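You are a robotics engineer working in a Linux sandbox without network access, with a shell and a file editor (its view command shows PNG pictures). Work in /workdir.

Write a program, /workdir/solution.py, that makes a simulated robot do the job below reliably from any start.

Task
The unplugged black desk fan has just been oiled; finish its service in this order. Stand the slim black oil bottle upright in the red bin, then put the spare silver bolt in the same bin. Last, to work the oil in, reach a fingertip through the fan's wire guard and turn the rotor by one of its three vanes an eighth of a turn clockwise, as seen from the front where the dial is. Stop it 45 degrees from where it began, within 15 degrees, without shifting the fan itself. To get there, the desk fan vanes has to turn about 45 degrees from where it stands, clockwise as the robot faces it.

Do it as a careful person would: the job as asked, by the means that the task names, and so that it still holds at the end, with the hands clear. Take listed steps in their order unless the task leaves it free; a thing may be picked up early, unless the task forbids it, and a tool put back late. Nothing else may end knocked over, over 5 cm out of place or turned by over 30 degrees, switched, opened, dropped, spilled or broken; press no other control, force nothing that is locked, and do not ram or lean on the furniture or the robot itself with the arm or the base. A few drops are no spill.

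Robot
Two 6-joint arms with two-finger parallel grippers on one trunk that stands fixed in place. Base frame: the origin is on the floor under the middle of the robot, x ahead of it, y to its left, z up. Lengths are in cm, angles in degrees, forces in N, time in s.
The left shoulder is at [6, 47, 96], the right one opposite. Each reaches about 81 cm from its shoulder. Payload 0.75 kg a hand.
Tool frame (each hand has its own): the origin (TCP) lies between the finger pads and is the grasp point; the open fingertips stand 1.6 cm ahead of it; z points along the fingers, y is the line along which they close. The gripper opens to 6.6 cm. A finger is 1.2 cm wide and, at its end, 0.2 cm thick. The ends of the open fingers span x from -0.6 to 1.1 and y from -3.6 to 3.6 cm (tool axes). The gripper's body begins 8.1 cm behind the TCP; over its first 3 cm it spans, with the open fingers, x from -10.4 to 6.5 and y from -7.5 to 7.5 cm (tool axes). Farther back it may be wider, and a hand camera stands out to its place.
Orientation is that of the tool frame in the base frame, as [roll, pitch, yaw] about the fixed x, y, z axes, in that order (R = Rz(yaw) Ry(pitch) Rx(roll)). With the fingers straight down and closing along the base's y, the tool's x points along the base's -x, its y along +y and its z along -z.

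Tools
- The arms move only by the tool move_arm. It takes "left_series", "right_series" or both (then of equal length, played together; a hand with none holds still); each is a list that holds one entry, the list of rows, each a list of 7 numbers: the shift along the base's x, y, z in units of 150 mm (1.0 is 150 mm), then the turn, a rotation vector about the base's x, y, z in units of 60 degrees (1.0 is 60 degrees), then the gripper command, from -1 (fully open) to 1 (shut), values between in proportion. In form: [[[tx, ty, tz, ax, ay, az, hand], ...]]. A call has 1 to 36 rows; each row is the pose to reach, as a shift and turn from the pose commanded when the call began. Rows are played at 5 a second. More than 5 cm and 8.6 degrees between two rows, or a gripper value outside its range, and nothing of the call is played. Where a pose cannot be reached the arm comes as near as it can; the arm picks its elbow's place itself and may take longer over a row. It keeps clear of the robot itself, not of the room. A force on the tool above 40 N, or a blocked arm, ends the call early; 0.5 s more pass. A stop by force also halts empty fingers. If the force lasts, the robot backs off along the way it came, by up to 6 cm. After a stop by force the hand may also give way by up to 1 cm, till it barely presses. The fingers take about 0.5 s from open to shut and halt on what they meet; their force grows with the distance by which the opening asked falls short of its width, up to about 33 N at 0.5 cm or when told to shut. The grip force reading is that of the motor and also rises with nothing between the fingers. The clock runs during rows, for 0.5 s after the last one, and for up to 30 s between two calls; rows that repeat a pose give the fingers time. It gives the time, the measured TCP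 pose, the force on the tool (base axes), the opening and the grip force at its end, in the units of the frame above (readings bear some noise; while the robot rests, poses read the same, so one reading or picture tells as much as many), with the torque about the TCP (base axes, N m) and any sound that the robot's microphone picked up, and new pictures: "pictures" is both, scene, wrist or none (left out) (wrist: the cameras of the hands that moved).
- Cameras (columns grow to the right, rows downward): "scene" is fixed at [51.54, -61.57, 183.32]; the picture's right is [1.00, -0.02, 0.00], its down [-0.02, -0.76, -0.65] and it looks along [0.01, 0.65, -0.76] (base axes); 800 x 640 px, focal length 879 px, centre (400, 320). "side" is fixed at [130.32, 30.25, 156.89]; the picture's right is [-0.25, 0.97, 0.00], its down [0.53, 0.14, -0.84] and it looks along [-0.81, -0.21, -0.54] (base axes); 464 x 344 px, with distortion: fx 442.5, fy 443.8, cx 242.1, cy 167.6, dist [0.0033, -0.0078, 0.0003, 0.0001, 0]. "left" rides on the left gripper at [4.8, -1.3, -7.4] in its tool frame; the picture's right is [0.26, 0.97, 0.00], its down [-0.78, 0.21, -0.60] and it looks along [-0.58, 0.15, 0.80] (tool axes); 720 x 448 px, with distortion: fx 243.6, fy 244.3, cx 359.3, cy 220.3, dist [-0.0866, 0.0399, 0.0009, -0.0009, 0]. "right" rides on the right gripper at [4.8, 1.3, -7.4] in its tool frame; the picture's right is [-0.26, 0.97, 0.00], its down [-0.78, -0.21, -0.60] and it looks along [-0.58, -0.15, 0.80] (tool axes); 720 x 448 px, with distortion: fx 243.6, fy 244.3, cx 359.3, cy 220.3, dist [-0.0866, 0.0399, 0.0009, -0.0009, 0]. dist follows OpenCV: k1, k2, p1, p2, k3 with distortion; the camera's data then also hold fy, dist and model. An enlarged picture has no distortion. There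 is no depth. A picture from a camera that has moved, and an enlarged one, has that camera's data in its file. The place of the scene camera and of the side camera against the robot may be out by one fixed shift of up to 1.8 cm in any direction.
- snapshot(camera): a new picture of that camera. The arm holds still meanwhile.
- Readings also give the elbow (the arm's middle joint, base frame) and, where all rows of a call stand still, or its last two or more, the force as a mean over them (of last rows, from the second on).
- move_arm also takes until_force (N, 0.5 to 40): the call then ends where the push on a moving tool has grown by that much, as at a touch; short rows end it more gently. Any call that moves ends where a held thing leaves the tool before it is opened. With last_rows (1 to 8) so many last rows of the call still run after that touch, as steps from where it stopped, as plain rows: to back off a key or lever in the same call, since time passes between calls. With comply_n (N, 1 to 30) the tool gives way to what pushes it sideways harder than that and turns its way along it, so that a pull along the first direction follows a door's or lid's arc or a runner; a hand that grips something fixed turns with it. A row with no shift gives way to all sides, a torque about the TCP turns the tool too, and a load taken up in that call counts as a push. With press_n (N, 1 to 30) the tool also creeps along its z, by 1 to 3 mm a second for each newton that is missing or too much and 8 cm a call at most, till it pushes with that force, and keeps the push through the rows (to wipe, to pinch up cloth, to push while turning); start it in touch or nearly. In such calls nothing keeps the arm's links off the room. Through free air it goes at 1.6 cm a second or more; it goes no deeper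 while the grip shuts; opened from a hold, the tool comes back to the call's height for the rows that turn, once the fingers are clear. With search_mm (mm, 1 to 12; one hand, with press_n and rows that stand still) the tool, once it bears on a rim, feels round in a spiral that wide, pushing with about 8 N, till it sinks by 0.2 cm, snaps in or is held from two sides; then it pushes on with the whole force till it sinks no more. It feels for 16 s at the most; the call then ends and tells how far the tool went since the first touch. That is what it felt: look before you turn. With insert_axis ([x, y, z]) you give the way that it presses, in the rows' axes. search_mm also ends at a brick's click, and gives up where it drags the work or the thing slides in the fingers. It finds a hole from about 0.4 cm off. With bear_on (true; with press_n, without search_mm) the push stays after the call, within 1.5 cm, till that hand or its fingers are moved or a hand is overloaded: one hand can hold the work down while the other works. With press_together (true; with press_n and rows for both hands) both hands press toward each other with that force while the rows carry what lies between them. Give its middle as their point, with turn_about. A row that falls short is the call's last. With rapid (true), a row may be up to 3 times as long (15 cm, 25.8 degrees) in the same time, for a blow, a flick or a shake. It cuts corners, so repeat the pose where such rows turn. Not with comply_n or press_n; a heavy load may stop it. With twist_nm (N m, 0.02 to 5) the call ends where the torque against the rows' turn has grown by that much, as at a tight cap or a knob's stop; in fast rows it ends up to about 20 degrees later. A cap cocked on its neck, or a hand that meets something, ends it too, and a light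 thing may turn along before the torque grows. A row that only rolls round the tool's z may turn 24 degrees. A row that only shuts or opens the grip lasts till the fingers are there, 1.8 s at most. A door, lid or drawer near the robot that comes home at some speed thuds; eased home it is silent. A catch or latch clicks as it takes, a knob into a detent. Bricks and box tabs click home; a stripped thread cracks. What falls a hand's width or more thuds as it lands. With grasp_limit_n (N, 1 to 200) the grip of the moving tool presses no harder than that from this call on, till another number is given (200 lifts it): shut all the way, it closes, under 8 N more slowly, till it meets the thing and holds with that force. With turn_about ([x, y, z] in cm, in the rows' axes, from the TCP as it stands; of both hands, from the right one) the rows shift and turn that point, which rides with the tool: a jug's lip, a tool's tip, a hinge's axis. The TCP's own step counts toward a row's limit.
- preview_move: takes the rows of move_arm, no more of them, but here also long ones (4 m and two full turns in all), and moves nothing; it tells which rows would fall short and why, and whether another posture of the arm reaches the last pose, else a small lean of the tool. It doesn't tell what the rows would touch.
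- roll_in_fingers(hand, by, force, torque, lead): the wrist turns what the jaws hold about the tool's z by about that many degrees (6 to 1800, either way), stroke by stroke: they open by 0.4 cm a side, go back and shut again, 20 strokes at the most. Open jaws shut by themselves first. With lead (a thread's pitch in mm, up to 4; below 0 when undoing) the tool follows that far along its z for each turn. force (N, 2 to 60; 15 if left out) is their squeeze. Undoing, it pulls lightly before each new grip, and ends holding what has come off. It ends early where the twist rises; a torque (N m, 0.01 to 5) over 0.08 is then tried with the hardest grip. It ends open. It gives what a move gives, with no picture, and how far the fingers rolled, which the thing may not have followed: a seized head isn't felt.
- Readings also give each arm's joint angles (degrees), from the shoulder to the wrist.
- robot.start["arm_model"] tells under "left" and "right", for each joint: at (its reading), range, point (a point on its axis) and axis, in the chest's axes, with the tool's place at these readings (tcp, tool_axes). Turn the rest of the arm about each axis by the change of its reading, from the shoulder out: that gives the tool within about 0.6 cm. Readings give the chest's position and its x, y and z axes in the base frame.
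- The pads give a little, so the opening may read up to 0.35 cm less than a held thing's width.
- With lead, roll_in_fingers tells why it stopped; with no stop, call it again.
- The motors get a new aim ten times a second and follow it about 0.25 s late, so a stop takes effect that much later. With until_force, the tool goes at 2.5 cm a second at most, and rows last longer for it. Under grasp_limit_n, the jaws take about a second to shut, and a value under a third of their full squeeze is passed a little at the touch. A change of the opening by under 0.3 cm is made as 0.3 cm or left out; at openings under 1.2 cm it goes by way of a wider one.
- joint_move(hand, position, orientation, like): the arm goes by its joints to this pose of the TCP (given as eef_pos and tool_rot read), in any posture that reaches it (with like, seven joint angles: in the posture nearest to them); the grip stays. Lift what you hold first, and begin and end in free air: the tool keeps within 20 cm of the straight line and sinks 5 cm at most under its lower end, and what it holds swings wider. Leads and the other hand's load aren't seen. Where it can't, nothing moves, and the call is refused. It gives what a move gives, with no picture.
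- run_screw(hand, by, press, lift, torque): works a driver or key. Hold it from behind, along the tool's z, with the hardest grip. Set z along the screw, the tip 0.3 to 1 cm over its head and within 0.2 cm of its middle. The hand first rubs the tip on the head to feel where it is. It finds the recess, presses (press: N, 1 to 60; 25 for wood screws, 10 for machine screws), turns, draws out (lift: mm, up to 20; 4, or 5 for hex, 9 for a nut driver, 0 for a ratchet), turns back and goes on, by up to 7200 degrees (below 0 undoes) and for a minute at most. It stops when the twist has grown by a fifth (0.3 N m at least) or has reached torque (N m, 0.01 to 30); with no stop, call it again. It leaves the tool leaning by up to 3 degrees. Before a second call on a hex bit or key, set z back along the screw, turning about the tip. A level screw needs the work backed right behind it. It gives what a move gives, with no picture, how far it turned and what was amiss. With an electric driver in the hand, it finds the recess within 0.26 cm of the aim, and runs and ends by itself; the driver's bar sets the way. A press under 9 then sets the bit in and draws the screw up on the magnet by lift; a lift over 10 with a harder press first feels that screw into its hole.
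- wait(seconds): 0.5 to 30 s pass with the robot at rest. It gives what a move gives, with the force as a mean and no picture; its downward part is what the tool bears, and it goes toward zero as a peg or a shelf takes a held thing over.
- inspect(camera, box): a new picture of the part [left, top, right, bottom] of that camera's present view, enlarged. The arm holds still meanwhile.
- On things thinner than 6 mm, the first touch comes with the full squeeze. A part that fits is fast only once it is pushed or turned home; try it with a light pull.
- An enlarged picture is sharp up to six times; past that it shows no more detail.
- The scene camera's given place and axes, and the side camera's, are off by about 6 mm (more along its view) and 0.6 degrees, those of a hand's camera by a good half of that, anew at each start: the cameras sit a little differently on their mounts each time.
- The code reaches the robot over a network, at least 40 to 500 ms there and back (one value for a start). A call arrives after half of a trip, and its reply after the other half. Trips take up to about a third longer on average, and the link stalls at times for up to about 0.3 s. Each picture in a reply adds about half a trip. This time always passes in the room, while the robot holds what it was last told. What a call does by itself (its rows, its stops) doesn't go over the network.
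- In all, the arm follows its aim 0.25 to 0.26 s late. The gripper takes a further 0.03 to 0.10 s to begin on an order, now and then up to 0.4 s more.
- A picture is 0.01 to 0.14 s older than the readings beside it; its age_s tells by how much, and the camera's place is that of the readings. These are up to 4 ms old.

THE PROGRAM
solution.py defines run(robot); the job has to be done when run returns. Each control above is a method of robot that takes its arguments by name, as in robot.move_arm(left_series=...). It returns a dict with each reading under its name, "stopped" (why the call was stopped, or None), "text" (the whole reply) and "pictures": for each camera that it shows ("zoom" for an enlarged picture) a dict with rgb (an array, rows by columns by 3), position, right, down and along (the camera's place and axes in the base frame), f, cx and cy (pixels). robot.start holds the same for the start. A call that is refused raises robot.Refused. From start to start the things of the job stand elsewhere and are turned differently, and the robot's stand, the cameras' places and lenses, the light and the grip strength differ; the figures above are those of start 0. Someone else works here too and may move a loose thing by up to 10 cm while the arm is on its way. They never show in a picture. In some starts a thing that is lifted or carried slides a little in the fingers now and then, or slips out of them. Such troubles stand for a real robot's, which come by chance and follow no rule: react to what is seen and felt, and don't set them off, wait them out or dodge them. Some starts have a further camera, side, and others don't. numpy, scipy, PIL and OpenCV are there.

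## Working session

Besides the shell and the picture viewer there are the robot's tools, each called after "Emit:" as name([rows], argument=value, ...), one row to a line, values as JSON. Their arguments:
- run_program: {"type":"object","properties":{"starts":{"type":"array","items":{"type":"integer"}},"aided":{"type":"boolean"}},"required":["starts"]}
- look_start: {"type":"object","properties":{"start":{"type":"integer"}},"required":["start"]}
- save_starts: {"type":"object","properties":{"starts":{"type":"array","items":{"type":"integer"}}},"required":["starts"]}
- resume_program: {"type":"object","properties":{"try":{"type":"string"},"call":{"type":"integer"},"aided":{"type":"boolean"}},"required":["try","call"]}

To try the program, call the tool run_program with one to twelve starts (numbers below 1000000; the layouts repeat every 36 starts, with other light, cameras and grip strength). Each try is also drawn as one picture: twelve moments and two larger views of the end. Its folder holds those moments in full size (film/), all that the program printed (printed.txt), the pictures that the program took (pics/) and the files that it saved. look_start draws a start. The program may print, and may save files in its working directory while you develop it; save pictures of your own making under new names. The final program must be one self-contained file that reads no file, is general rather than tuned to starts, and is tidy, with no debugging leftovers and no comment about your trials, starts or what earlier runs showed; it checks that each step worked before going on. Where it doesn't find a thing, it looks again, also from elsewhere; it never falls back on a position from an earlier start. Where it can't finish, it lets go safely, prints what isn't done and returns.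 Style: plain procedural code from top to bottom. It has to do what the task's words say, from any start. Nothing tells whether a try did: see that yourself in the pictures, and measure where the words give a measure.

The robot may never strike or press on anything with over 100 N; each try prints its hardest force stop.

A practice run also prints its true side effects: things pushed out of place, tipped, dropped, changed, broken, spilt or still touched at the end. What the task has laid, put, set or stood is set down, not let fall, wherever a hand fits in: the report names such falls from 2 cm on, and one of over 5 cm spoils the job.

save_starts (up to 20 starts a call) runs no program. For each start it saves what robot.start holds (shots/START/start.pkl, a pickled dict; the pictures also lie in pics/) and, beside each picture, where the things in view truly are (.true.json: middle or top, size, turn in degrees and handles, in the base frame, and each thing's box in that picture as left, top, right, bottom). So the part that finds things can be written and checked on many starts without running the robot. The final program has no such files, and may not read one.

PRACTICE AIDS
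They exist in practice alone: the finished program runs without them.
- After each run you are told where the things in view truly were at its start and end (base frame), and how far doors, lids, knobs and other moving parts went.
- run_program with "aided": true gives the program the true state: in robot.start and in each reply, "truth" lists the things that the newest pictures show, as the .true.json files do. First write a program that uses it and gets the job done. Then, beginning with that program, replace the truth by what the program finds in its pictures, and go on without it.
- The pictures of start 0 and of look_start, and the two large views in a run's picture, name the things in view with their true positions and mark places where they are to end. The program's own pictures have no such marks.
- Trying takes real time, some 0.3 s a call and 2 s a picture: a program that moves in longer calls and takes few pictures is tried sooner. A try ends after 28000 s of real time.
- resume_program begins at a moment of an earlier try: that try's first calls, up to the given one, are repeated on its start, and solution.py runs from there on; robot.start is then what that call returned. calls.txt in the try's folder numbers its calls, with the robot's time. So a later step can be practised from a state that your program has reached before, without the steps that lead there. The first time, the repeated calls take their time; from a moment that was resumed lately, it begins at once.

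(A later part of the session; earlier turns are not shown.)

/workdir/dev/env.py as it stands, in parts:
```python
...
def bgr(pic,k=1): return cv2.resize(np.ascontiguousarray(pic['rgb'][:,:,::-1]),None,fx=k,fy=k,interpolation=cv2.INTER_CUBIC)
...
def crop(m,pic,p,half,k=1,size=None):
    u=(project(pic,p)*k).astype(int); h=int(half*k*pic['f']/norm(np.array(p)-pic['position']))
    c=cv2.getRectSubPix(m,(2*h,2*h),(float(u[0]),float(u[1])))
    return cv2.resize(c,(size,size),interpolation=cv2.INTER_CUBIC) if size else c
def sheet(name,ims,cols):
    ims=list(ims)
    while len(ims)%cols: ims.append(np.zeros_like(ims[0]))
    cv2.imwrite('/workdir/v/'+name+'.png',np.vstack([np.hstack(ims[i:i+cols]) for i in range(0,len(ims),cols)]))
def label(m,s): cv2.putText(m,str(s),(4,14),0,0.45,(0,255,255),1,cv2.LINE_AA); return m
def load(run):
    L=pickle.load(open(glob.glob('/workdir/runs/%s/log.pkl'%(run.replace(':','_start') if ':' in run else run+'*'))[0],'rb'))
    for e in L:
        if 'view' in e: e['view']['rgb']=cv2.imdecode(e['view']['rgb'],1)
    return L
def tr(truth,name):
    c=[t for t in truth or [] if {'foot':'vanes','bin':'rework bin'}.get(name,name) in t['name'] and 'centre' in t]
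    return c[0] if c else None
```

```bash
cd /workdir; cat > dev/p1.py <<'EOF'
from env import *
L=load('027:158')
for e in L:
    if e['tag'] in ('watch','still_there') and e['call']<60 and 'hand' in e:
        print(e['tag'],e['call'],e['arms']['left']['q'],e['arms']['left']['pose'][0], e['load'] and e['load']['hold'], tr(e['truth'],'bottle'), tr(e['truth'],'bin')['centre'])
ims=[]
for e in L:
    if e['tag']=='watch' and e['call']<60:
        v=e['view']; ims.append(label(crop(bgr(v),v,(64,4,95),18,size=400),e['call']))
sheet('m',ims,3)
EOF
cd dev; python p1.py; cat lay.py
```

```text
still_there 34 [-68.29  22.22  90.8   67.39  48.19  87.22] [38.92  1.29 99.62] None {'name': 'sealed contact oil bottle', 'centre': [51.1, -1.6, 91.5], 'size': [3.5, 3.5, 13.0], 'yaw': 160.0, 'tilt': 0, 'foot_top_z': [85.0, 98.0]} [66.0, 9.0, 88.0]
still_there 36 [-61.85  32.29  81.44  69.1   41.98  88.64] [45.4  -0.37 96.08] None {'name': 'sealed contact oil bottle', 'centre': [51.1, -1.6, 91.5], 'size': [3.5, 3.5, 13.0], 'yaw': 160.0, 'tilt': 0, 'foot_top_z': [85.0, 98.0]} [66.0, 9.0, 88.0]
watch 43 [ -24.35   46.58   45.51  -31.94   37.7  -141.37] [ 68.27  11.54 100.57] (array([-1.01,  0.  ,  0.94]), array([ 0.86, -0.  , -0.5 ])) {'name': 'sealed contact oil bottle', 'centre': [69.0, 11.3, 97.8], 'size': [3.5, 3.5, 13.0], 'yaw': 132.0, 'tilt': 11, 'foot_top_z': [91.1, 104.5]} [66.9, 5.4, 88.0]
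watch 47 [ -32.57   48.43   41.83  -20.86   33.76 -155.54] [ 65.35   4.22 101.17] (array([-1.01,  0.  ,  0.94]), array([ 0.86, -0.  , -0.5 ])) {'name': 'sealed contact oil bottle', 'centre': [66.1, 3.9, 98.4], 'size': [3.5, 3.5, 13.0], 'yaw': 133.0, 'tilt': 12, 'foot_top_z': [91.7, 105.1]} [66.0, 3.0, 88.0]
watch 52 [-41.69  47.49  43.69  21.38  31.52 154.43] [ 63.     1.14 101.5 ] (array([-1.01,  0.  ,  0.94]), array([ 0.86, -0.  , -0.5 ])) {'name': 'sealed contact oil bottle', 'centre': [64.7, 0.5, 98.7], 'size': [3.5, 3.5, 13.0], 'yaw': 150.0, 'tilt': 36, 'foot_top_z': [92.4, 105.0]} [69.1, 39.6, 85.0]
import json,pickle,numpy as np
def layout(i):
    T=json.load(open(f'/workdir/shots/{i}/pics/000_scene.true.json'))['things']
    g=lambda n:[t for t in T if n in t['name'] and 'centre' in t]
    return {k:(g(n) or [None])[0] for k,n in(('bottle','bottle'),('bolt','bolt'),('bin','bin'),('fan','vanes'))}
def start(i): return pickle.load(open(f'/workdir/shots/{i}/start.pkl','rb'))
if __name__=='__main__':
    for i in range(20):
        L=layout(i); s=start(i)
        print(i,*[f"{k} {L[k]['centre'][:2]} {L[k].get('yaw','')}" if L[k] else f'{k} none' for k in L],s['chest position'],list(s['pictures']))
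```

View /workdir/v/m.png

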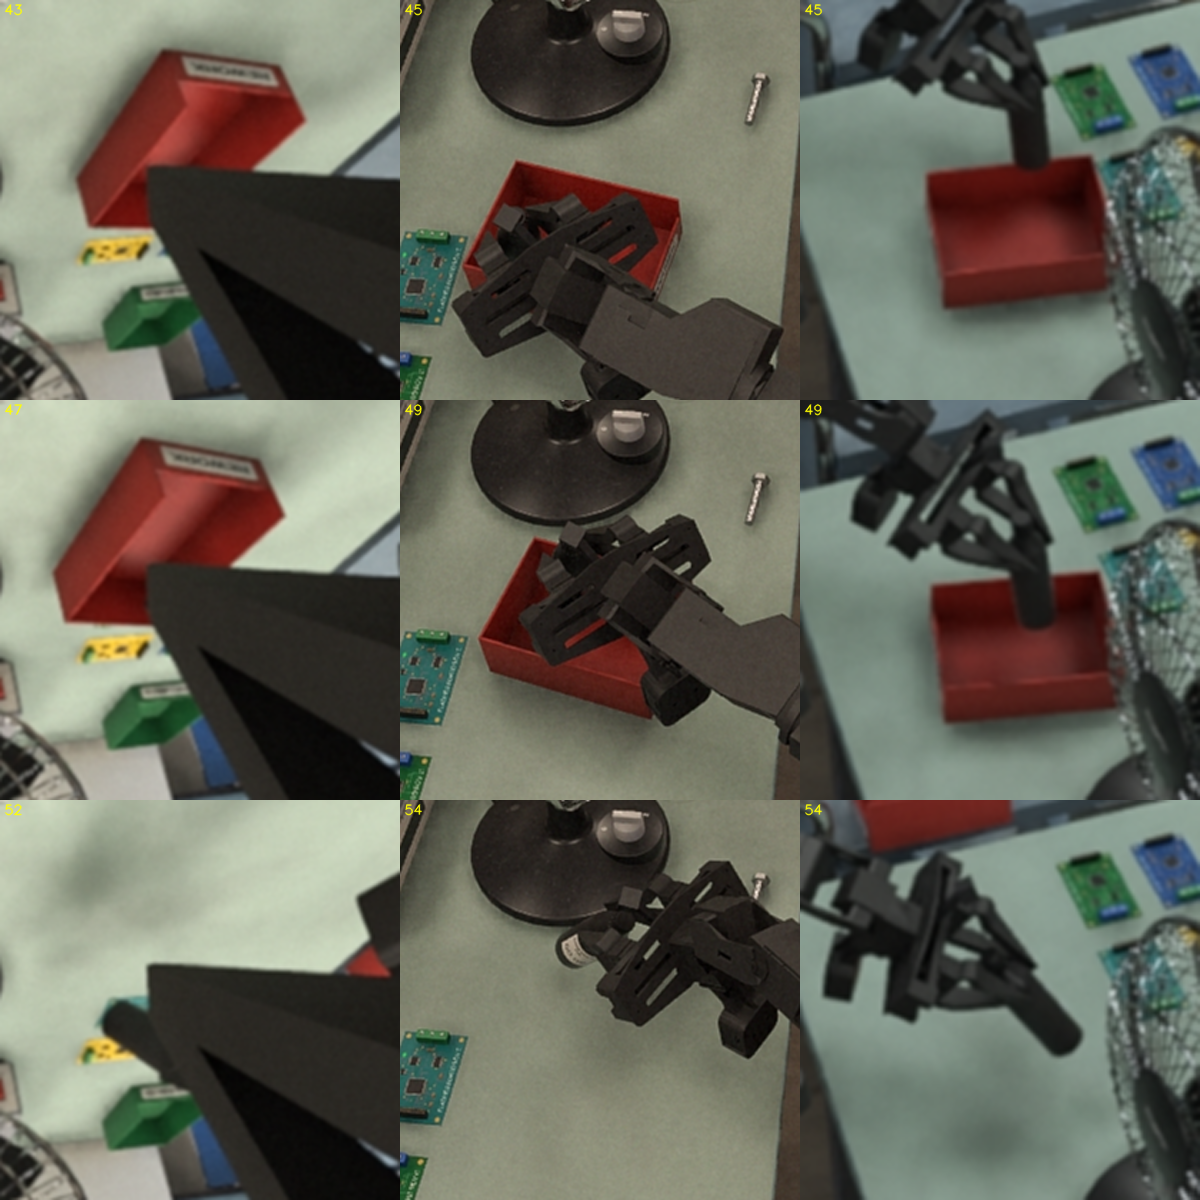

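```bash
cd /workdir; for r in runs/02[347]_start*; do echo "$r: $(grep -E 'watch|PUT|SOUND|STOP' $r/trace.txt | sed -E 's/^\[[0-9]+ [0-9]+s\] *//; s/watch \[[^]]*\]/W/; s/PUT (bottle|bolt) \[[^]]*\]/P\1/' | tr '\n' '|' | cut -c1-330)"; done
```

```text
runs/023_start0: W d[ 0.3 -0.2 -0. ] tilt 2 w 3.25|Pbottle w 5.15|STOP stopped in row 3 (left hand): the held thing left the tool; the commanded pose is now the measured one time_s: 411.4 left_eef_pos: [56.28, -8.7, 87.54] left_tool_rot: [143.1, 47.0, 75.6] left_wrist_force: [6.8, -6.3, 0.0] left_ft_torque: [0.32, 0.23, -0.19] left_|Pbolt w 2.42
runs/023_start10: Pbottle w 5.18|W d[ 0.4 -0.5  0. ] tilt 1 w 3.28|Pbottle w 5.17|Pbolt w 2.44|W d[ 0.5 -0.4  0. ] tilt 21 w 0.84|Pbolt w 2.44|
runs/023_start13: Pbottle w 5.16|Pbottle w 5.18|Pbottle w 5.18|W d[ 0.1  0.4 -0. ] tilt 1 w 3.28|Pbottle w 5.16|Pbolt w 2.44|W d[0.2 0.  0. ] tilt 107 w 0.84|Pbolt w 2.44|
runs/023_start19: Pbottle w 5.17|W d[ 0.5  0.6 -0.1] tilt 1 w 3.13|Pbottle w 5.24|Pbolt w 2.43|W d[-0.2  0.5 -0.1] tilt 21 w 0.83|Pbolt w 2.43|
runs/023_start3: W d[0.5 0.6 0.1] tilt 1 w 3.12|Pbottle w 5.23|Pbolt w 2.42|
runs/023_start5: W d[ 0.6  0.7 -0. ] tilt 1 w 3.15|Pbottle w 5.24|Pbolt w 2.44|W d[0.1 0.5 0.2] tilt 29 w 0.83|Pbolt w 2.44|
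runs/024_start1: W d[ 0.1 -0.7  0.1] tilt 5 w 3.26|Pbottle w 5.17|Pbolt w 2.41|W d[-0.1 -0.3 -0. ] tilt 17 w 0.82|Pbolt w 2.41|
runs/024_start13: W d[ 0.2  0.1 -0. ] tilt 0 w 3.24|Pbottle w 5.22|Pbolt w 2.44|W d[0.2 0.1 0.1] tilt 107 w 0.82|Pbolt w 2.44|
runs/024_start2: W d[ 0.2 -0.1 -0. ] tilt 1 w 3.12|Pbottle w 5.2|Pbolt w 2.44|W d[ 0.1 -0.  -0.2] tilt 29 w 0.84|Pbolt w 2.44|
runs/024_start3: W d[0.5 0.6 0.1] tilt 1 w 3.12|Pbottle w 5.23|Pbolt w 2.42|W d[ 0.8 -0.  -0.2] tilt 21 w 0.83|Pbolt w 2.44|
runs/024_start4: Pbottle w 5.23|W d[ 0.4  0.  -0.1] tilt 2 w 3.21|Pbottle w 5.23|Pbolt w 2.44|W d[-0.2  0.2  1.1] tilt 83 w 0.84|Pbolt w 2.44|
runs/024_start6: Pbottle w 5.17|W d[-0.3 -0.  -0.1] tilt 0 w 3.31|Pbottle w 5.23|Pbolt w 2.43|W d[-0.3 -0.1 -0. ] tilt 10 w 0.82|Pbolt w 2.42|
runs/024_start7: W d[ 0.4 -0.5  0.1] tilt 0 w 3.2|Pbottle w 5.19|Pbolt w 2.42|W d[ 0.2 -0.4 -0.1] tilt 20 w 0.86|Pbolt w 2.42|
runs/024_start8: W d[ 0.6 -0.5  0. ] tilt 3 w 3.11|Pbottle w 5.21|Pbolt w 2.42|W d[ 0.5 -0.5  0.2] tilt 77 w 0.84|Pbolt w 2.45|
runs/027_start120: W d[ 0.2 -0.3  0.1] tilt 1 w 3.22|Pbottle w 5.22|Pbolt w 2.44|W d[-0.2 -0.3  0. ] tilt 17 w 0.84|Pbolt w 2.44|
runs/027_start158: W d[-0.6  0.2  1.4] tilt 11 w 3.28|W d[-0.6  0.1  1.4] tilt 12 w 3.28|W d[-1.4  0.5  1.5] tilt 36 w 3.28|Pbottle w 5.23|W d[-0.4 -0.1  0.4] tilt 2 w 3.35|W d[-0.3 -0.   0.5] tilt 2 w 3.28|W d[-0.2  0.1  0.5] tilt 1 w 3.28|Pbottle w 5.19|PUT bottle None w 1.21|SOUND heard: thud|
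runs/027_start195: W d[ 1.   0.3 -0.1] tilt 0 w 2.93|Pbottle w 5.21|Pbolt w 2.43|W d[-0.2  0.2 -0. ] tilt 18 w 0.84|Pbolt w 2.43|
runs/027_start232: W d[-0.3  0.7 -0.2] tilt 1 w 3.29|Pbottle w 5.18|Pbolt w 2.44|W d[-0.3  0.7 -0.2] tilt 72 w 0.81|Pbolt w 2.44|
runs/027_start269: Pbottle w 5.17|W d[0.  0.1 0.1] tilt 1 w 3.28|Pbottle w 5.19|STOP stopped in row 5 (right hand): the held thing left the tool; the commanded pose is now the measured one time_s: 326.6 left_eef_pos: [37.3, 19.01, 115.42] left_tool_rot: [-179.8, 27.5, 143.4] left_wrist_force: [-0.3, -0.2, 0.0] left_ft_torque: [0.0, 0.03, 0.0] left
runs/027_start306: W d[-0.4  0.6 -0.3] tilt 0 w 3.36|Pbottle w 5.16|Pbolt w 2.44|W d[-0.4  0.9 -0.1] tilt 61 w 0.84|Pbolt w 2.44|
runs/027_start324: W d[ 0.2 -0.3 -0.1] tilt 3 w 3.26|Pbottle w 5.17|Pbolt w 2.43|W d[ 0.3 -0.2  0.1] tilt 98 w 0.83|Pbolt w 2.43|
runs/027_start365: W d[ 1.2  1.2 -0. ] tilt 0 w 2.92|Pbottle w 5.24|Pbolt w 2.41|W d[0.2 0.5 0. ] tilt 13 w 0.85|Pbolt w 2.41|
runs/027_start406: Pbottle w 5.24|W d[ 0.4 -0.7  0. ] tilt 1 w 3.31|Pbottle w 5.21|Pbolt w 2.43|STOP stopped in row 6 (left hand): the held thing left the tool; the commanded pose is now the measured one time_s: 424.6 left_eef_pos: [52.61, 4.29, 89.31] left_tool_rot: [172.8, 25.2, 124.8] left_wrist_force: [1.6, -0.8, 1.3] left_ft_torque: [0.09, 0.
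runs/027_start45: Pbottle w 5.24|W d[ 0.6 -0.8  0. ] tilt 0 w 3.24|Pbottle w 5.24|Pbolt w 2.45|W d[ 0.1 -0.4 -0.1] tilt 23 w 0.85|Pbolt w 2.43|
runs/027_start451: Pbottle w 5.18|W d[0.2 0.6 0.1] tilt 1 w 3.26|Pbottle w 5.15|Pbolt w 2.43|W d[-0.1  0.6 -0. ] tilt 14 w 0.83|Pbolt w 2.43|
runs/027_start83: W d[ 1.1 -0.2  0. ] tilt 1 w 3.26|Pbottle w 5.17|Pbolt w 2.41|W d[ 1.  -0.4  0.1] tilt 80 w 0.85|Pbolt w 2.43|
```

```bash
cd /workdir; for s in 306 269 45 83; do echo == $s; grep -E 'guard d|FACE' runs/027_start$s/trace.txt | cut -c1-150; done
```

```text
== 306
[177 456s] FACE [ 69.7 -14.3 111.5] [-0.  -1.   0.7] vane 1.0 true -0.0
[180 468s]  guard d-7.0 sc 0.48 tip x -8.66 r 15.31 a 12.6 jump 0.14 true [72.0, -15.0, 111.5] [1.0, 0.0, 0.0] -0.0
[182 471s]  guard d-3.0 sc 0.38 tip x -5.25 r 13.29 a 12.5 jump 0.06 true [72.0, -15.0, 111.5] [1.0, 0.0, 0.0] -0.0
[184 474s]  guard d-1.3 sc 0.39 tip x -3.70 r 12.26 a 13.3 jump 0.14 true [72.0, -15.0, 111.5] [1.0, 0.0, 0.0] -0.0
[186 476s]  guard d0.0 sc 0.37 tip x -2.69 r 11.78 a 12.6 jump 0.11 true [72.0, -15.0, 111.5] [1.0, 0.0, 0.0] -0.0
[188 479s]  guard d1.0 sc 0.39 tip x -1.80 r 11.14 a 12.8 jump 0.10 true [72.0, -15.0, 111.5] [1.0, 0.0, 0.0] -0.0
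[190 481s]  guard d1.8 sc 0.35 tip x -1.20 r 10.70 a 9.5 jump 0.17 true [72.0, -15.0, 111.5] [1.0, 0.0, 0.0] -0.0
[192 484s]  guard d2.5 sc 0.43 tip x -0.45 r 10.38 a 7.8 jump 0.19 true [72.0, -15.0, 111.5] [1.0, 0.0, 0.0] -0.0
[194 487s]  guard d2.5 sc 0.36 tip x -0.43 r 10.34 a 4.6 jump 0.24 true [72.0, -15.0, 111.5] [1.0, 0.0, 0.0] -0.0
[196 491s]  guard d2.5 sc 0.42 tip x -0.55 r 10.39 a -2.1 jump 0.08 true [72.0, -15.0, 111.5] [1.0, 0.0, 0.0] -0.0
[198 494s]  guard d2.4 sc 0.37 tip x -0.67 r 10.50 a -8.2 jump 0.05 true [72.0, -15.0, 111.5] [1.0, 0.0, 0.0] -0.0
[200 497s]  guard d2.4 sc 0.37 tip x -0.86 r 10.29 a -14.4 jump 0.05 true [72.0, -15.0, 111.5] [1.0, 0.0, 0.0] 2.7
[202 500s]  guard d2.4 sc 0.41 tip x -0.83 r 10.23 a -19.7 jump 0.12 true [72.0, -15.0, 111.5] [1.0, 0.0, 0.0] 7.3
[204 503s]  guard d2.3 sc 0.40 tip x -0.87 r 10.37 a -23.4 jump 0.15 true [72.0, -15.0, 111.5] [1.0, 0.0, 0.0] 11.4
[206 506s]  guard d2.3 sc 0.48 tip x -0.81 r 10.47 a -25.7 jump 0.07 true [72.1, -15.0, 111.5] [1.0, 0.0, 0.0] 13.3
[208 510s]  guard d2.3 sc 0.44 tip x -0.77 r 10.52 a -35.5 jump 0.16 true [72.0, -15.0, 111.5] [1.0, 0.01, 0.0] 56.5
[210 513s]  guard d2.2 sc 0.43 tip x -1.01 r 10.67 a -42.3 jump 0.26 true [72.0, -15.0, 111.5] [1.0, 0.01, 0.0] 60.1
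[212 516s]  guard d2.2 sc 0.47 tip x -0.92 r 10.33 a -47.3 jump 0.23 true [72.0, -15.0, 111.5] [1.0, 0.01, 0.0] 60.1
[214 519s]  guard d2.2 sc 0.44 tip x -1.00 r 10.44 a -53.7 jump 0.09 true [72.0, -15.0, 111.5] [1.0, 0.01, 0.0] 60.1
[216 522s]  guard d2.1 sc 0.48 tip x -1.02 r 10.70 a -59.5 jump 0.08 true [72.0, -15.0, 111.5] [1.0, 0.01, 0.0] 60.0
[218 525s]  guard d1.6 sc 0.45 tip x -1.44 r 11.28 a -56.9 jump 0.08 true [72.0, -15.0, 111.5] [1.0, 0.01, 0.0] 60.0
[220 528s]  guard d0.8 sc 0.46 tip x -2.16 r 11.50 a -50.6 jump 0.10 true [72.0, -15.0, 111.5] [1.0, 0.01, 0.0] 60.0
[225 542s] FACE [ 69.8 -14.4 111.5] [ 0.5 -0.6  0.8] vane -60.0 true 60.0
== 269
[234 554s] FACE [ 69.9 -20.2 111.4] [ 0.2 -0.2  0.4] vane 0.0 true -0.0
[237 565s]  guard d-7.0 sc 0.48 tip x -8.82 r 15.33 a 10.6 jump 0.13 true [72.0, -20.0, 111.5] [1.0, 0.0, 0.0] -0.0
[239 568s]  guard d-3.0 sc 0.40 tip x -5.38 r 12.98 a 11.3 jump 0.14 true [72.0, -20.0, 111.5] [1.0, 0.0, 0.0] -0.0
[241 570s]  guard d-1.3 sc 0.38 tip x -3.91 r 12.21 a 12.1 jump 0.14 true [72.0, -20.0, 111.5] [1.0, 0.0, 0.0] -0.0
[243 572s]  guard d0.0 sc 0.41 tip x -2.67 r 11.68 a 12.2 jump 0.07 true [72.0, -20.0, 111.5] [1.0, 0.0, 0.0] -0.0
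[245 574s]  guard d1.0 sc 0.39 tip x -1.60 r 11.08 a 12.2 jump 0.11 true [72.0, -20.0, 111.5] [1.0, 0.0, 0.0] -0.0
[247 576s]  guard d1.8 sc 0.46 tip x -1.06 r 10.83 a 7.2 jump 0.22 true [72.0, -20.0, 111.5] [1.0, 0.0, 0.0] -0.0
[249 579s]  guard d2.5 sc 0.44 tip x -0.25 r 10.38 a 7.1 jump 0.13 true [72.0, -20.0, 111.5] [1.0, 0.0, 0.0] -0.0
[251 581s]  guard d2.5 sc 0.45 tip x -0.66 r 10.49 a 1.9 jump 0.22 true [72.0, -20.0, 111.5] [1.0, 0.0, 0.0] -0.0
[253 584s]  guard d2.5 sc 0.43 tip x -0.63 r 10.43 a -2.8 jump 0.04 true [72.0, -20.0, 111.5] [1.0, 0.0, 0.0] 0.0
[255 587s]  guard d2.4 sc 0.42 tip x -0.75 r 10.34 a -10.7 jump 0.11 true [72.0, -20.0, 111.5] [1.0, 0.0, 0.0] 2.7
[257 589s]  guard d2.4 sc 0.42 tip x -0.79 r 10.12 a -16.4 jump 0.15 true [72.0, -20.0, 111.5] [1.0, 0.0, 0.0] 6.5
[259 592s]  guard d2.4 sc 0.40 tip x -0.88 r 10.20 a -21.5 jump 0.18 true [72.0, -20.0, 111.5] [1.0, 0.0, 0.0] 10.3
[261 595s]  guard d2.3 sc 0.42 tip x -0.92 r 10.43 a -26.9 jump 0.11 true [72.0, -20.0, 111.5] [1.0, 0.0, 0.0] 14.1
[263 597s]  guard d2.3 sc 0.46 tip x -1.00 r 10.51 a -33.5 jump 0.12 true [72.0, -20.0, 111.5] [1.0, 0.0, 0.0] 19.2
[265 600s]  guard d2.3 sc 0.40 tip x -1.07 r 10.63 a -40.8 jump 0.08 true [72.0, -20.0, 111.5] [1.0, 0.0, 0.0] 25.0
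[267 602s]  guard d2.2 sc 0.43 tip x -1.02 r 10.41 a -45.3 jump 0.03 true [72.0, -20.0, 111.5] [1.0, 0.0, 0.0] 30.6
[269 605s]  guard d2.2 sc 0.43 tip x -1.27 r 10.67 a -53.0 jump 0.11 true [72.0, -20.0, 111.5] [1.0, 0.0, 0.0] 33.1
[271 607s]  guard d2.2 sc 0.47 tip x -1.32 r 10.52 a -55.5 jump 0.29 true [72.4, -20.0, 111.6] [1.0, 0.0, -0.01] 34.4
[273 610s]  guard d2.1 sc 0.54 tip x -1.30 r 10.64 a -56.2 jump 0.42 true [72.9, -20.0, 111.7] [1.0, 0.0, -0.03] 34.9
[275 613s]  guard d1.6 sc 0.45 tip x -1.28 r 10.59 a -56.4 jump 0.49 true [72.4, -20.0, 111.6] [1.0, 0.0, -0.01] 35.8
[277 616s]  guard d0.8 sc 0.46 tip x -2.05 r 10.94 a -51.5 jump 0.40 true [72.0, -20.0, 111.5] [1.0, 0.0, 0.0] 36.2
[282 628s] FACE [ 70.  -20.1 111.4] [-0.7 -0.4 -0.1] vane -36.0 true 36.2
== 45
[218 536s] FACE [ 69.6 -20.6 111.4] [ 1.1 -0.5 -0.2] vane 0.0 true -0.0
[221 547s]  guard d-7.0 sc 0.45 tip x -8.74 r 15.23 a 12.0 jump 0.17 true [72.0, -20.0, 111.5] [1.0, 0.0, 0.0] -0.0
[223 549s]  guard d-3.0 sc 0.39 tip x -5.04 r 13.20 a 11.8 jump 0.33 true [72.0, -20.0, 111.5] [1.0, 0.0, 0.0] -0.0
[225 552s]  guard d-1.3 sc 0.34 tip x -3.74 r 12.34 a 12.1 jump 0.18 true [72.0, -20.0, 111.5] [1.0, 0.0, 0.0] -0.0
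[227 554s]  guard d0.0 sc 0.35 tip x -2.50 r 11.71 a 11.3 jump 0.22 true [72.0, -20.0, 111.5] [1.0, 0.0, 0.0] -0.0
[229 556s]  guard d1.0 sc 0.33 tip x -2.17 r 11.22 a 12.0 jump 0.27 true [72.0, -20.0, 111.5] [1.0, 0.0, 0.0] -0.0
[231 558s]  guard d1.8 sc 0.34 tip x -1.07 r 10.91 a 10.2 jump 0.13 true [72.0, -20.0, 111.5] [1.0, 0.0, 0.0] -0.0
[233 560s]  guard d2.5 sc 0.39 tip x -0.65 r 10.38 a 7.1 jump 0.30 true [72.1, -20.1, 111.5] [1.0, 0.02, 0.0] -0.1
[235 563s]  guard d2.5 sc 0.37 tip x -0.47 r 10.32 a 2.0 jump 0.31 true [72.1, -20.1, 111.5] [1.0, 0.02, 0.0] -0.1
[237 566s]  guard d2.5 sc 0.36 tip x -0.66 r 10.58 a -4.7 jump 0.12 true [72.1, -20.1, 111.5] [1.0, 0.02, 0.0] -0.1
[239 568s]  guard d2.4 sc 0.39 tip x -0.77 r 10.48 a -10.0 jump 0.08 true [72.1, -20.1, 111.5] [1.0, 0.02, 0.0] 0.1
[241 571s]  guard d2.4 sc 0.44 tip x -0.78 r 10.41 a -15.7 jump 0.20 true [72.1, -20.1, 111.5] [1.0, 0.02, 0.0] 6.3
[243 574s]  guard d2.4 sc 0.42 tip x -0.76 r 10.44 a -21.5 jump 0.06 true [72.1, -20.1, 111.5] [1.0, 0.02, 0.0] 11.8
[245 576s]  guard d2.3 sc 0.42 tip x -0.72 r 10.52 a -27.7 jump 0.04 true [72.1, -20.1, 111.5] [1.0, 0.02, 0.0] 18.2
[247 579s]  guard d2.3 sc 0.39 tip x -0.67 r 10.45 a -32.6 jump 0.12 true [72.1, -20.1, 111.5] [1.0, 0.02, 0.0] 23.8
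[249 581s]  guard d2.3 sc 0.39 tip x -0.93 r 10.64 a -38.9 jump 0.14 true [72.1, -20.1, 111.5] [1.0, 0.02, 0.0] 26.3
[251 584s]  guard d2.2 sc 0.35 tip x -0.93 r 10.84 a -44.9 jump 0.22 true [72.1, -20.1, 111.5] [1.0, 0.02, 0.0] 30.5
[253 586s]  guard d2.2 sc 0.40 tip x -0.93 r 10.82 a -50.1 jump 0.04 true [72.1, -20.1, 111.5] [1.0, 0.02, 0.0] 35.6
[255 589s]  guard d2.2 sc 0.40 tip x -0.95 r 10.74 a -54.6 jump 0.08 true [72.1, -20.1, 111.5] [1.0, 0.02, 0.0] 39.9
[257 592s]  guard d2.1 sc 0.42 tip x -0.96 r 10.73 a -61.2 jump 0.09 true [72.1, -20.1, 111.5] [1.0, 0.02, 0.0] 46.5
[259 594s]  guard d1.6 sc 0.42 tip x -1.53 r 11.40 a -57.0 jump 0.04 true [72.1, -20.1, 111.5] [1.0, 0.02, 0.0] 46.6
[261 597s]  guard d0.8 sc 0.44 tip x -2.18 r 11.61 a -50.1 jump 0.14 true [72.1, -20.1, 111.5] [1.0, 0.02, 0.0] 46.6
[266 609s] FACE [ 69.7 -20.7 111.4] [ 0.7 -0.   0.9] vane -46.0 true 46.6
== 83
[173 439s] FACE [ 70.4 -15.3 111.5] [-0.1 -0.2  0. ] vane 0.0 true -0.0
[176 450s]  guard d-7.0 sc 0.50 tip x -8.80 r 15.26 a 10.7 jump 0.06 true [72.0, -15.0, 111.5] [1.0, 0.0, 0.0] -0.0
[178 454s]  guard d-3.0 sc 0.41 tip x -5.25 r 13.11 a 10.9 jump 0.09 true [72.0, -15.0, 111.5] [1.0, 0.0, 0.0] -0.0
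[180 456s]  guard d-1.3 sc 0.38 tip x -3.86 r 12.24 a 12.1 jump 0.10 true [72.0, -15.0, 111.5] [1.0, 0.0, 0.0] -0.0
[182 458s]  guard d0.0 sc 0.36 tip x -2.79 r 11.59 a 11.8 jump 0.04 true [72.0, -15.0, 111.5] [1.0, 0.0, 0.0] -0.0
[184 460s]  guard d1.0 sc 0.44 tip x -1.74 r 11.18 a 11.6 jump 0.08 true [72.0, -15.0, 111.5] [1.0, 0.0, 0.0] -0.0
[186 463s]  guard d1.8 sc 0.37 tip x -1.08 r 10.74 a 8.7 jump 0.22 true [72.0, -15.0, 111.5] [1.0, 0.0, 0.0] -0.0
[188 465s]  guard d2.5 sc 0.39 tip x -0.43 r 10.48 a 7.4 jump 0.05 true [72.0, -15.0, 111.5] [1.0, 0.0, 0.0] -0.0
[190 468s]  guard d2.5 sc 0.40 tip x -0.43 r 10.56 a 3.6 jump 0.09 true [72.0, -15.0, 111.5] [1.0, 0.0, 0.0] -0.0
[192 471s]  guard d2.5 sc 0.39 tip x -0.43 r 10.26 a -0.8 jump 0.21 true [72.0, -15.0, 111.5] [1.0, 0.0, 0.0] -0.0
[194 474s]  guard d2.4 sc 0.39 tip x -0.58 r 10.48 a -7.6 jump 0.24 true [72.0, -15.0, 111.5] [1.0, 0.0, 0.0] 2.3
[196 477s]  guard d2.4 sc 0.40 tip x -0.74 r 10.42 a -14.4 jump 0.09 true [72.0, -15.0, 111.5] [1.0, 0.0, 0.0] 6.6
[198 480s]  guard d2.4 sc 0.41 tip x -0.67 r 10.22 a -19.9 jump 0.13 true [72.0, -15.0, 111.5] [1.0, 0.0, 0.0] 12.8
[200 483s]  guard d2.3 sc 0.43 tip x -0.63 r 10.26 a -24.1 jump 0.07 true [72.0, -15.0, 111.5] [1.0, 0.0, 0.0] 17.1
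[202 486s]  guard d2.3 sc 0.48 tip x -0.79 r 10.47 a -30.3 jump 0.07 true [72.0, -15.0, 111.5] [1.0, 0.0, 0.0] 19.4
[204 489s]  guard d2.3 sc 0.46 tip x -0.84 r 10.51 a -35.1 jump 0.09 true [72.0, -15.0, 111.5] [1.0, 0.0, 0.0] 21.9
[206 492s]  guard d2.2 sc 0.43 tip x -0.98 r 10.49 a -43.3 jump 0.10 true [72.0, -15.0, 111.5] [1.0, 0.0, 0.0] 29.1
[208 494s]  guard d2.2 sc 0.47 tip x -0.99 r 10.51 a -49.4 jump 0.07 true [72.0, -15.0, 111.5] [1.0, 0.0, 0.0] 34.0
[210 497s]  guard d2.2 sc 0.44 tip x -1.08 r 10.56 a -55.8 jump 0.06 true [72.0, -15.0, 111.5] [1.0, 0.0, 0.0] 38.0
[212 500s]  guard d2.1 sc 0.49 tip x -1.08 r 10.65 a -57.3 jump 0.06 true [72.1, -15.0, 111.5] [1.0, 0.0, 0.0] 39.4
[214 503s]  guard d1.6 sc 0.46 tip x -1.37 r 11.21 a -56.0 jump 0.05 true [72.0, -15.0, 111.5] [1.0, 0.0, 0.0] 45.3
[216 506s]  guard d0.8 sc 0.51 tip x -1.94 r 11.39 a -48.6 jump 0.17 true [72.0, -15.0, 111.5] [1.0, 0.0, 0.0] 45.3
[221 519s] FACE [ 70.4 -15.4 111.4] [0.3 0.1 0.2] vane -45.0 true 45.3
```

```bash
cd /workdir; cat dev/fake.py; cat dev/ed.py; cat mk.sh; cd dev; python lay.py | cut -c1-150; ls
```

```text
"""a fake robot that replays nothing but checks the flow for crashes: ideal kinematics, the start's pictures"""
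import sys,os,time; sys.path.insert(0,'/workdir'); sys.path.insert(0,'/workdir/dev'); os.chdir('/tmp')
import lay, solution as S, numpy as np
from scipy.spatial.transform import Rotation as Ro
class R:
    class Refused(Exception): pass
    def __init__(s,i):
        s.start=lay.start(i); s.pose={h:[np.array(s.start[h+'_eef_pos']),Ro.from_euler('xyz',s.start[h+'_tool_rot'],degrees=True)] for h in('left','right')}; s.w=dict(left=6.6,right=6.6); s.held=3.4
    def reply(s,cams=()):
        r=dict(stopped=None,text='',pictures={c:s.start['pictures'][c] for c in cams})
        for h,(p,o) in s.pose.items(): r.update({h+'_eef_pos':list(p),h+'_tool_rot':list(o.as_euler('xyz',degrees=True)),h+'_width':s.w[h],h+'_joint angles':[0,0,0,0,0,90,0],h+'_wrist_force':[0,0,0]})
        return r
    def move_arm(s,pictures=None,**k):
        (key,(rows,)),=k.items(); h=key[:-7]; rows=np.array(rows,float); assert len(rows)<=36
        a=np.r_[np.zeros((1,7)),rows]; assert np.linalg.norm(np.diff(a[:,:3],axis=0),axis=1).max()*15<=5
        s.pose[h]=[s.pose[h][0]+15*rows[-1,:3],Ro.from_rotvec(60*rows[-1,3:6],degrees=True)*s.pose[h][1]]; s.w[h]=(1-rows[-1,6])*3.3 or s.held
        return s.reply([h] if pictures else [])
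    def snapshot(s,camera): return s.reply([camera])
r=R(int(sys.argv[1])); import p1
W={n:p1.tpose(int(sys.argv[1]),n) for n in('bottle','bolt','bin','foot')}
_e=S.explain_sights; S.explain_sights=lambda s:0*S.ERROR_SIZES+.3
_l=S.locate
def locate(v,w,sh):
    _l(v[-1:],w,sh) if not w else 0
    return {n:S.on_table(n,w.get(n,W[n])) for n in W}
S.locate=locate; _r=S.refit
def refit(v,w,n,*a): _r(v,w,n,a[0],200); r.held=3.4 if n=='bottle' else .8 if n=='bolt' else r.held; return w[n],.5
S.refit=refit; S.fit_guard=lambda v,f,*a:(f,.5); V=[0,0,-45]; S.vane_angle=lambda *a:(V.pop(1),.5)
_f=S.find; S.find=lambda v,w,n,last=None:(_f(v[-1:],w,n,last),last)[1]
S.run(r); print(open('trace.txt').read()[-3500:])
def sub(f,a,b,n=1):
    f='/workdir/'+f; s=open(f).read(); assert s.count(a)==n,(f,a,s.count(a)); open(f,'w').write(s.replace(a,b))
def between(f,a,b,new):
    f='/workdir/'+f; s=open(f).read(); i=s.index(a); j=s.index(b,i+1) if b else len(s); open(f,'w').write(s[:i]+new+s[j:])
#!/bin/bash
# builds solution.py; with an argument, appends that dev file
cd /workdir; cat src/[a-z]_*.py $@ > solution.py; python3 -m py_compile solution.py && wc -l solution.py
0 bottle [61.9, 5.4] 70.0 bolt [55.5, -8.7] -67.0 bin [66.0, 20.6] -60.0 fan [69.3, -15.0]  [-0.01, -0.01, 95.99] ['scene', 'right', 'left', 'side']
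1 bottle [50.1, -9.5] 113.0 bolt [52.4, -19.7] 49.0 bin [55.3, 12.7] 121.0 fan [69.3, -20.0]  [0.02, -0.01, 96.0] ['scene', 'right', 'left', 'side']
2 bottle [52.6, -9.8] -23.0 bolt [55.5, -19.8] 169.0 bin [61.0, 18.0] -45.0 fan [69.3, -20.0]  [-0.01, -0.01, 96.01] ['scene', 'right', 'left', 'side'
3 bottle [51.2, -13.0] 49.0 bolt [50.5, -21.2] 73.0 bin [56.9, 12.6] 113.0 fan [69.3, -25.0]  [-0.01, -0.0, 96.01] ['scene', 'right', 'left', 'side']
4 bottle [50.0, -13.6] 174.0 bolt [59.1, -12.5] -87.0 bin [60.6, 10.3] 118.0 fan [69.3, -15.0]  [0.02, -0.02, 96.0] ['scene', 'right', 'left', 'side']
5 bottle [56.6, -8.9] -124.0 bolt [50.4, -24.4] 161.0 bin [57.9, 5.6] 71.0 fan [69.3, -25.0]  [-0.0, -0.02, 95.99] ['scene', 'right', 'left', 'side']
6 bottle [58.5, -15.5] 109.0 bolt [56.7, -20.5] -168.0 bin [59.6, 15.6] 149.0 fan [69.3, -20.0]  [-0.01, -0.01, 96.0] ['scene', 'right', 'left', 'side
7 bottle [51.5, -14.6] -51.0 bolt [56.4, -25.4] -31.0 bin [55.4, 8.0] -46.0 fan [69.3, -20.0]  [0.02, 0.0, 95.99] ['scene', 'right', 'left', 'side']
8 bottle [50.7, -4.8] -174.0 bolt [50.7, -24.0] 52.0 bin [60.5, 5.1] -175.0 fan [69.3, -20.0]  [0.01, -0.01, 95.98] ['scene', 'right', 'left', 'side']
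9 bottle [51.5, -17.2] 123.0 bolt [58.3, -15.7] 97.0 bin [55.9, 16.0] -34.0 fan [69.3, -20.0]  [-0.0, -0.0, 96.02] ['scene', 'right', 'left', 'side']
10 bottle [57.6, -8.1] 4.0 bolt [55.8, -28.1] 89.0 bin [65.7, 13.1] 101.0 fan [69.3, -20.0]  [0.0, -0.01, 95.99] ['scene', 'right', 'left', 'side']
11 bottle [51.4, -12.2] -6.0 bolt [57.6, -8.5] -90.0 bin [65.9, 18.8] 172.0 fan [69.3, -15.0]  [0.01, -0.0, 95.99] ['scene', 'right', 'left', 'side']
12 bottle [55.4, 0.5] 179.0 bolt [52.5, -29.7] 3.0 bin [63.1, 19.5] 169.0 fan [69.3, -20.0]  [-0.01, 0.02, 95.99] ['scene', 'right', 'left', 'side']
13 bottle [51.5, -7.0] 177.0 bolt [56.2, -14.5] -83.0 bin [61.1, 4.6] -78.0 fan [69.3, -20.0]  [-0.01, -0.0, 96.01] ['scene', 'right', 'left', 'side']
14 bottle [51.1, -1.6] 160.0 bolt [52.8, -14.4] 82.0 bin [66.0, 9.0] -87.0 fan [69.3, -20.0]  [-0.0, -0.01, 95.98] ['scene', 'right', 'left', 'side']
15 bottle [57.6, -5.5] 10.0 bolt [51.5, -17.3] 90.0 bin [63.1, 14.7] -177.0 fan [69.3, -15.0]  [-0.01, -0.01, 96.0] ['scene', 'right', 'left', 'side']
16 bottle [50.8, -6.1] 0.0 bolt [56.6, -27.2] -70.0 bin [65.1, 16.6] -29.0 fan [69.3, -20.0]  [0.0, -0.01, 96.01] ['scene', 'right', 'left', 'side']
17 bottle [57.3, -10.5] 28.0 bolt [52.1, -28.3] 162.0 bin [57.8, 10.1] 96.0 fan [69.3, -20.0]  [0.01, -0.02, 95.98] ['scene', 'right', 'left', 'side']
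18 bottle [51.2, -1.3] -74.0 bolt [58.2, -8.0] 28.0 bin [59.1, 23.6] 102.0 fan [69.3, -15.0]  [-0.02, -0.01, 96.0] ['scene', 'right', 'left', 'side']
19 bottle [57.2, -12.1] 173.0 bolt [54.0, -27.0] 117.0 bin [55.1, 14.2] 109.0 fan [69.3, -20.0]  [0.0, 0.0, 96.01] ['scene', 'right', 'left', 'side']
b1.py
b2.py
b3.py
e1.py
e10.py
e11.py
e12.py
e2.py
e3.py
e4.py
e5.py
e6.py
e7.py
e8.py
e9.py
ed.py
env.py
ev.py
f4.py
f5.py
fake.py
fan1.py
fan2.py
fan3.py
fanX.pkl
fanX3.pkl
fing.pkl
fing1.py
fing2.py
g1.py
g2.py
k1.py
k2.py
k3.py
k4.py
k5.py
k6.py
k7.py
l1.py
l2.py
l3.py
lay.py
lib0.py
look.py
look2.py
models.py
p1.py
p2.py
plot.py
q1.py
q2.py
q3.py
s1.py
s2.py
s3.py
shape.py
sv.py
t1.py
t2.py
t3.py
t4.py
t5.py
t6.py
t7.py
t8.py
trace.py
tri.py
v1.py
v2.py
v3.py
vane1.py
vis0.py
w1.py
w2.py
w3.py
w4.py
w5.py
x13.py
x14.py
x15.py
x16.py
x17.py
xlib.py
```

```bash
cd /workdir; for s in 269 406; do echo == $s; grep -vE 'guard d|find (foot|bin)' runs/027_start$s/trace.txt | cut -c1-170 | tail -32; done
```

```text
== 269
[124 323s]  pinch [ 0.  -0.1  0. ] tips z 85.06 roll -0.00 w 1.53
[126 327s] STOP stopped in row 5 (right hand): the held thing left the tool; the commanded pose is now the measured one time_s: 326.6 left_eef_pos: [37.3, 19.01, 115.42] 
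[130 333s] PICK bolt None w 2.39
[136 343s]  find bottle [63.4 12.3 91.5] d[ 0.9 -0.  -0.3] yaw -4  0.22 0.16 0.23 0.13
[136 343s]  find bolt [ 52.5 -28.2  85.8] d[ 0.5  0.1 -0.1] yaw -14  0.01 0.30 0.33 0.15
[136 343s]  plan bolt right direct 4.37 [ -1.   10.6 -15.1 153.7  -2.2   4.6   1.4  53.9  -4.8   7.6]
[136 343s]  plan bolt right relay 1.38 [ -0.8   8.4  -5.6  -7.   52.4  -5.3   0.   25.6   1.3 -82.9]
[138 379s]  still bolt True [ 52.4 -28.4  85.8] d[ 0.4 -0.1 -0.1] moved [-0.1 -0.2  0. ] 0.48
[140 382s]  still bolt True [ 52.3 -28.4  85.8] d[ 0.3 -0.1 -0.1] moved [-0. -0.  0.] 0.39
[150 391s]  touch 0.08 off [-0.  -0.   0.1] tips z 85.06 [-2.8, -1.6, 0.5] w 3.4
[152 393s]  pinch [ 0.1 -0.1  0. ] tips z 85.09 roll 0.01 w 1.62
[154 396s] PICK bolt (array([-0.4,  0. ,  1.1]), 'ax 169') w 0.84
[154 396s]  plan bolt right relay 1.15 [  -1.1   12.2  -43.2 -104.    52.    -4.     0.    26.6    1.9   71.8]
[169 416s]  touch 0.02 off [0.3 0.3 0. ] tips z 85.21 [-0.7, 0.8, -0.8] w 0.84
[172 421s] PUT bolt [52.3 -3.6 86. ] w 2.44
[178 430s]  find bottle [63.4 12.2 91.5] d[ 0.9 -0.1 -0.3] yaw -3  0.22 0.15 0.23 0.13
[178 430s]  find bolt [52.5 -3.2 85.8] d[ 0.4 -0.  -0.1] yaw -28  0.25 0.33 0.31 0.22
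[178 430s]  plan bolt left direct 1.64 [-1.2 32.8 15.5 43.  -0.6 -0.   0.  25.3  2.7 40.3]
[178 430s]  plan bolt right relay 2.08 [ -1.1  25.6  -9.   20.9  52.4  -5.3   0.   25.5   6.7 -82.7]
[180 465s]  still bolt True [52.5 -3.  85.8] d[ 0.4  0.2 -0.1] moved [0.  0.2 0. ] 0.45
[182 467s]  still bolt True [52.6 -3.  85.8] d[ 0.5  0.2 -0.1] moved [ 0. -0.  0.] 0.40
[190 474s]  touch 0.31 off [ 0.1 -0.2  0.3] tips z 85.17 [-0.5, 0.1, 1.7] w 3.36
[192 476s]  pinch [-0.1 -0.1 -0. ] tips z 85.17 roll 0.04 w 1.49
[194 480s] PICK bolt (array([-0.4,  0. ,  1.7]), 'ax 143') w 0.84
[194 480s]  plan bolt left direct 0.64 [ -0.5  51.7 -50.  -42.9  -0.7   0.4   0.1  24.4  11.4 -41.2]
[198 487s]  watch [58.   9.2 95.1] d[0.4 0.1 0.1] tilt 15 w 0.84
[223 512s]  touch None off [ 0.1 -0.1 -0.2] tips z 85.91 [-11.0, 9.3, -4.2] w 0.84
[226 518s] PUT bolt [58.2  9.1 86.4] w 2.44
[232 528s]  find bottle [63.6 12.4 91.5] d[ 1.1  0.1 -0.3] yaw 0  0.24 0.17 0.24 0.13
[232 528s]  find bolt [58.5  8.7 85.8] d[ 0.7  0.  -0.4] yaw 2  0.48 0.39 0.52 0.39
[234 554s] FACE [ 69.9 -20.2 111.4] [ 0.2 -0.2  0.4] vane 0.0 true -0.0
[282 628s] FACE [ 70.  -20.1 111.4] [-0.7 -0.4 -0.1] vane -36.0 true 36.2
== 406
[122 334s]  pinch [-0.  -0.1 -0.2] tips z 85.15 roll 0.15 w 1.48
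[124 337s] PICK bolt (array([ 0.7, -0. ,  1.1]), 'ax -171') w 0.84
[124 337s]  plan bolt right relay 0.78 [  0.5   5.1 -11.1 178.3  53.1   2.8   0.   38.6   0.7  89. ]
[139 359s]  touch -0.13 off [ 0.3  0.3 -0.1] tips z 85.40 [-5.5, -5.4, -2.5] w 0.84
[142 364s] PUT bolt [53.4  3.1 86. ] w 2.43
[148 374s]  find bottle [71.8 15.  91.5] d[ 1.2 -0.7 -0.3] yaw 1  0.21 -0.02 0.05 -0.05
[148 374s]  find bolt [53.4  3.  85.8] d[ 0.5 -0.5  0. ] yaw -50  0.33 0.34 0.40 -0.04
[148 374s]  plan bolt left direct 2.23 [ -1.2  27.5  -0.8  33.9   0.8   3.8   0.   32.3  11.4 147. ]
[148 374s]  plan bolt right relay 2.68 [  0.6  36.8  -0.2 170.6  53.1   2.6   0.   38.1   1.9 -86.5]
[150 405s]  still bolt True [53.3  3.2 85.8] d[ 0.4 -0.3  0. ] moved [-0.1  0.2  0. ] 0.40
[152 408s]  still bolt True [53.4  3.1 85.8] d[ 0.5 -0.4  0. ] moved [ 0.1 -0.2  0. ] 0.47
[161 418s]  touch 0.27 off [ 0.1 -0.   0.3] tips z 85.12 [-8.4, 7.7, -1.5] w 3.38
[163 420s]  pinch [-0.1 -0.3 -0. ] tips z 85.12 roll 0.04 w 1.52
[165 425s] STOP stopped in row 6 (left hand): the held thing left the tool; the commanded pose is now the measured one time_s: 424.6 left_eef_pos: [52.61, 4.29, 89.31] le
[169 431s] PICK bolt None w 2.39
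[175 441s]  find bottle [71.8 15.  91.5] d[ 1.2 -0.7 -0.3] yaw 1  0.17 -0.03 0.05 -0.04
[175 441s]  find bolt [53.6  3.1 85.8] d[ 0.5 -0.6  0. ] yaw -49  0.30 0.30 0.37 -0.07
[175 441s]  plan bolt left direct 1.98 [  -1.2   28.7   -3.1  -72.9   -0.4   -0.2    0.    44.8   -5.8 -145.2]
[175 441s]  plan bolt right relay 2.72 [  0.5  37.3  -0.1 157.   53.2   2.    0.   38.2  -2.7  85.2]
[177 478s]  still bolt True [53.5  3.4 85.8] d[ 0.4 -0.3  0. ] moved [-0.1  0.2  0. ] 0.43
[179 480s]  still bolt True [53.5  3.3 85.8] d[ 0.4 -0.4  0. ] moved [ 0.  -0.1  0. ] 0.46
[188 489s]  touch 0.21 off [ 0.1 -0.   0.2] tips z 85.12 [-9.1, 8.3, -4.2] w 3.38
[190 491s]  pinch [ 0.2  0.2 -0. ] tips z 85.12 roll -0.01 w 1.48
[192 495s] PICK bolt (array([-0.5, -0. ,  1.6]), 'ax 151') w 0.84
[192 495s]  plan bolt left direct 1.44 [ -1.2  17.9 -50.  135.7  -2.5   2.7   0.   40.9  -3.  144.5]
[196 503s]  watch [64.3  9.5 96.2] d[ 0.3 -0.7  0.3] tilt 106 w 0.84
[221 530s]  touch 0.33 off [ 0.2 -0.2  0.3] tips z 88.32 [9.2, -6.6, -1.5] w 0.84
[224 535s] PUT bolt [64.6  9.3 88.3] w 2.43
[230 545s]  find bottle [71.7 14.9 91.5] d[ 1.1 -0.8 -0.3] yaw 0  0.17 -0.03 0.05 -0.03
[230 545s]  find bolt [65.9  9.5 85.8] d[ 0.9 -0.7 -0.1] yaw -140  0.44 0.02 -0.05 -0.08
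[232 569s] FACE [ 69.5 -20.8 111.4] [-0.6 -1.  -0.4] vane 1.0 true -0.0
[280 647s] FACE [ 69.5 -20.8 111.5] [-0.1 -0.5 -0.4] vane -42.0 true 43.1
```

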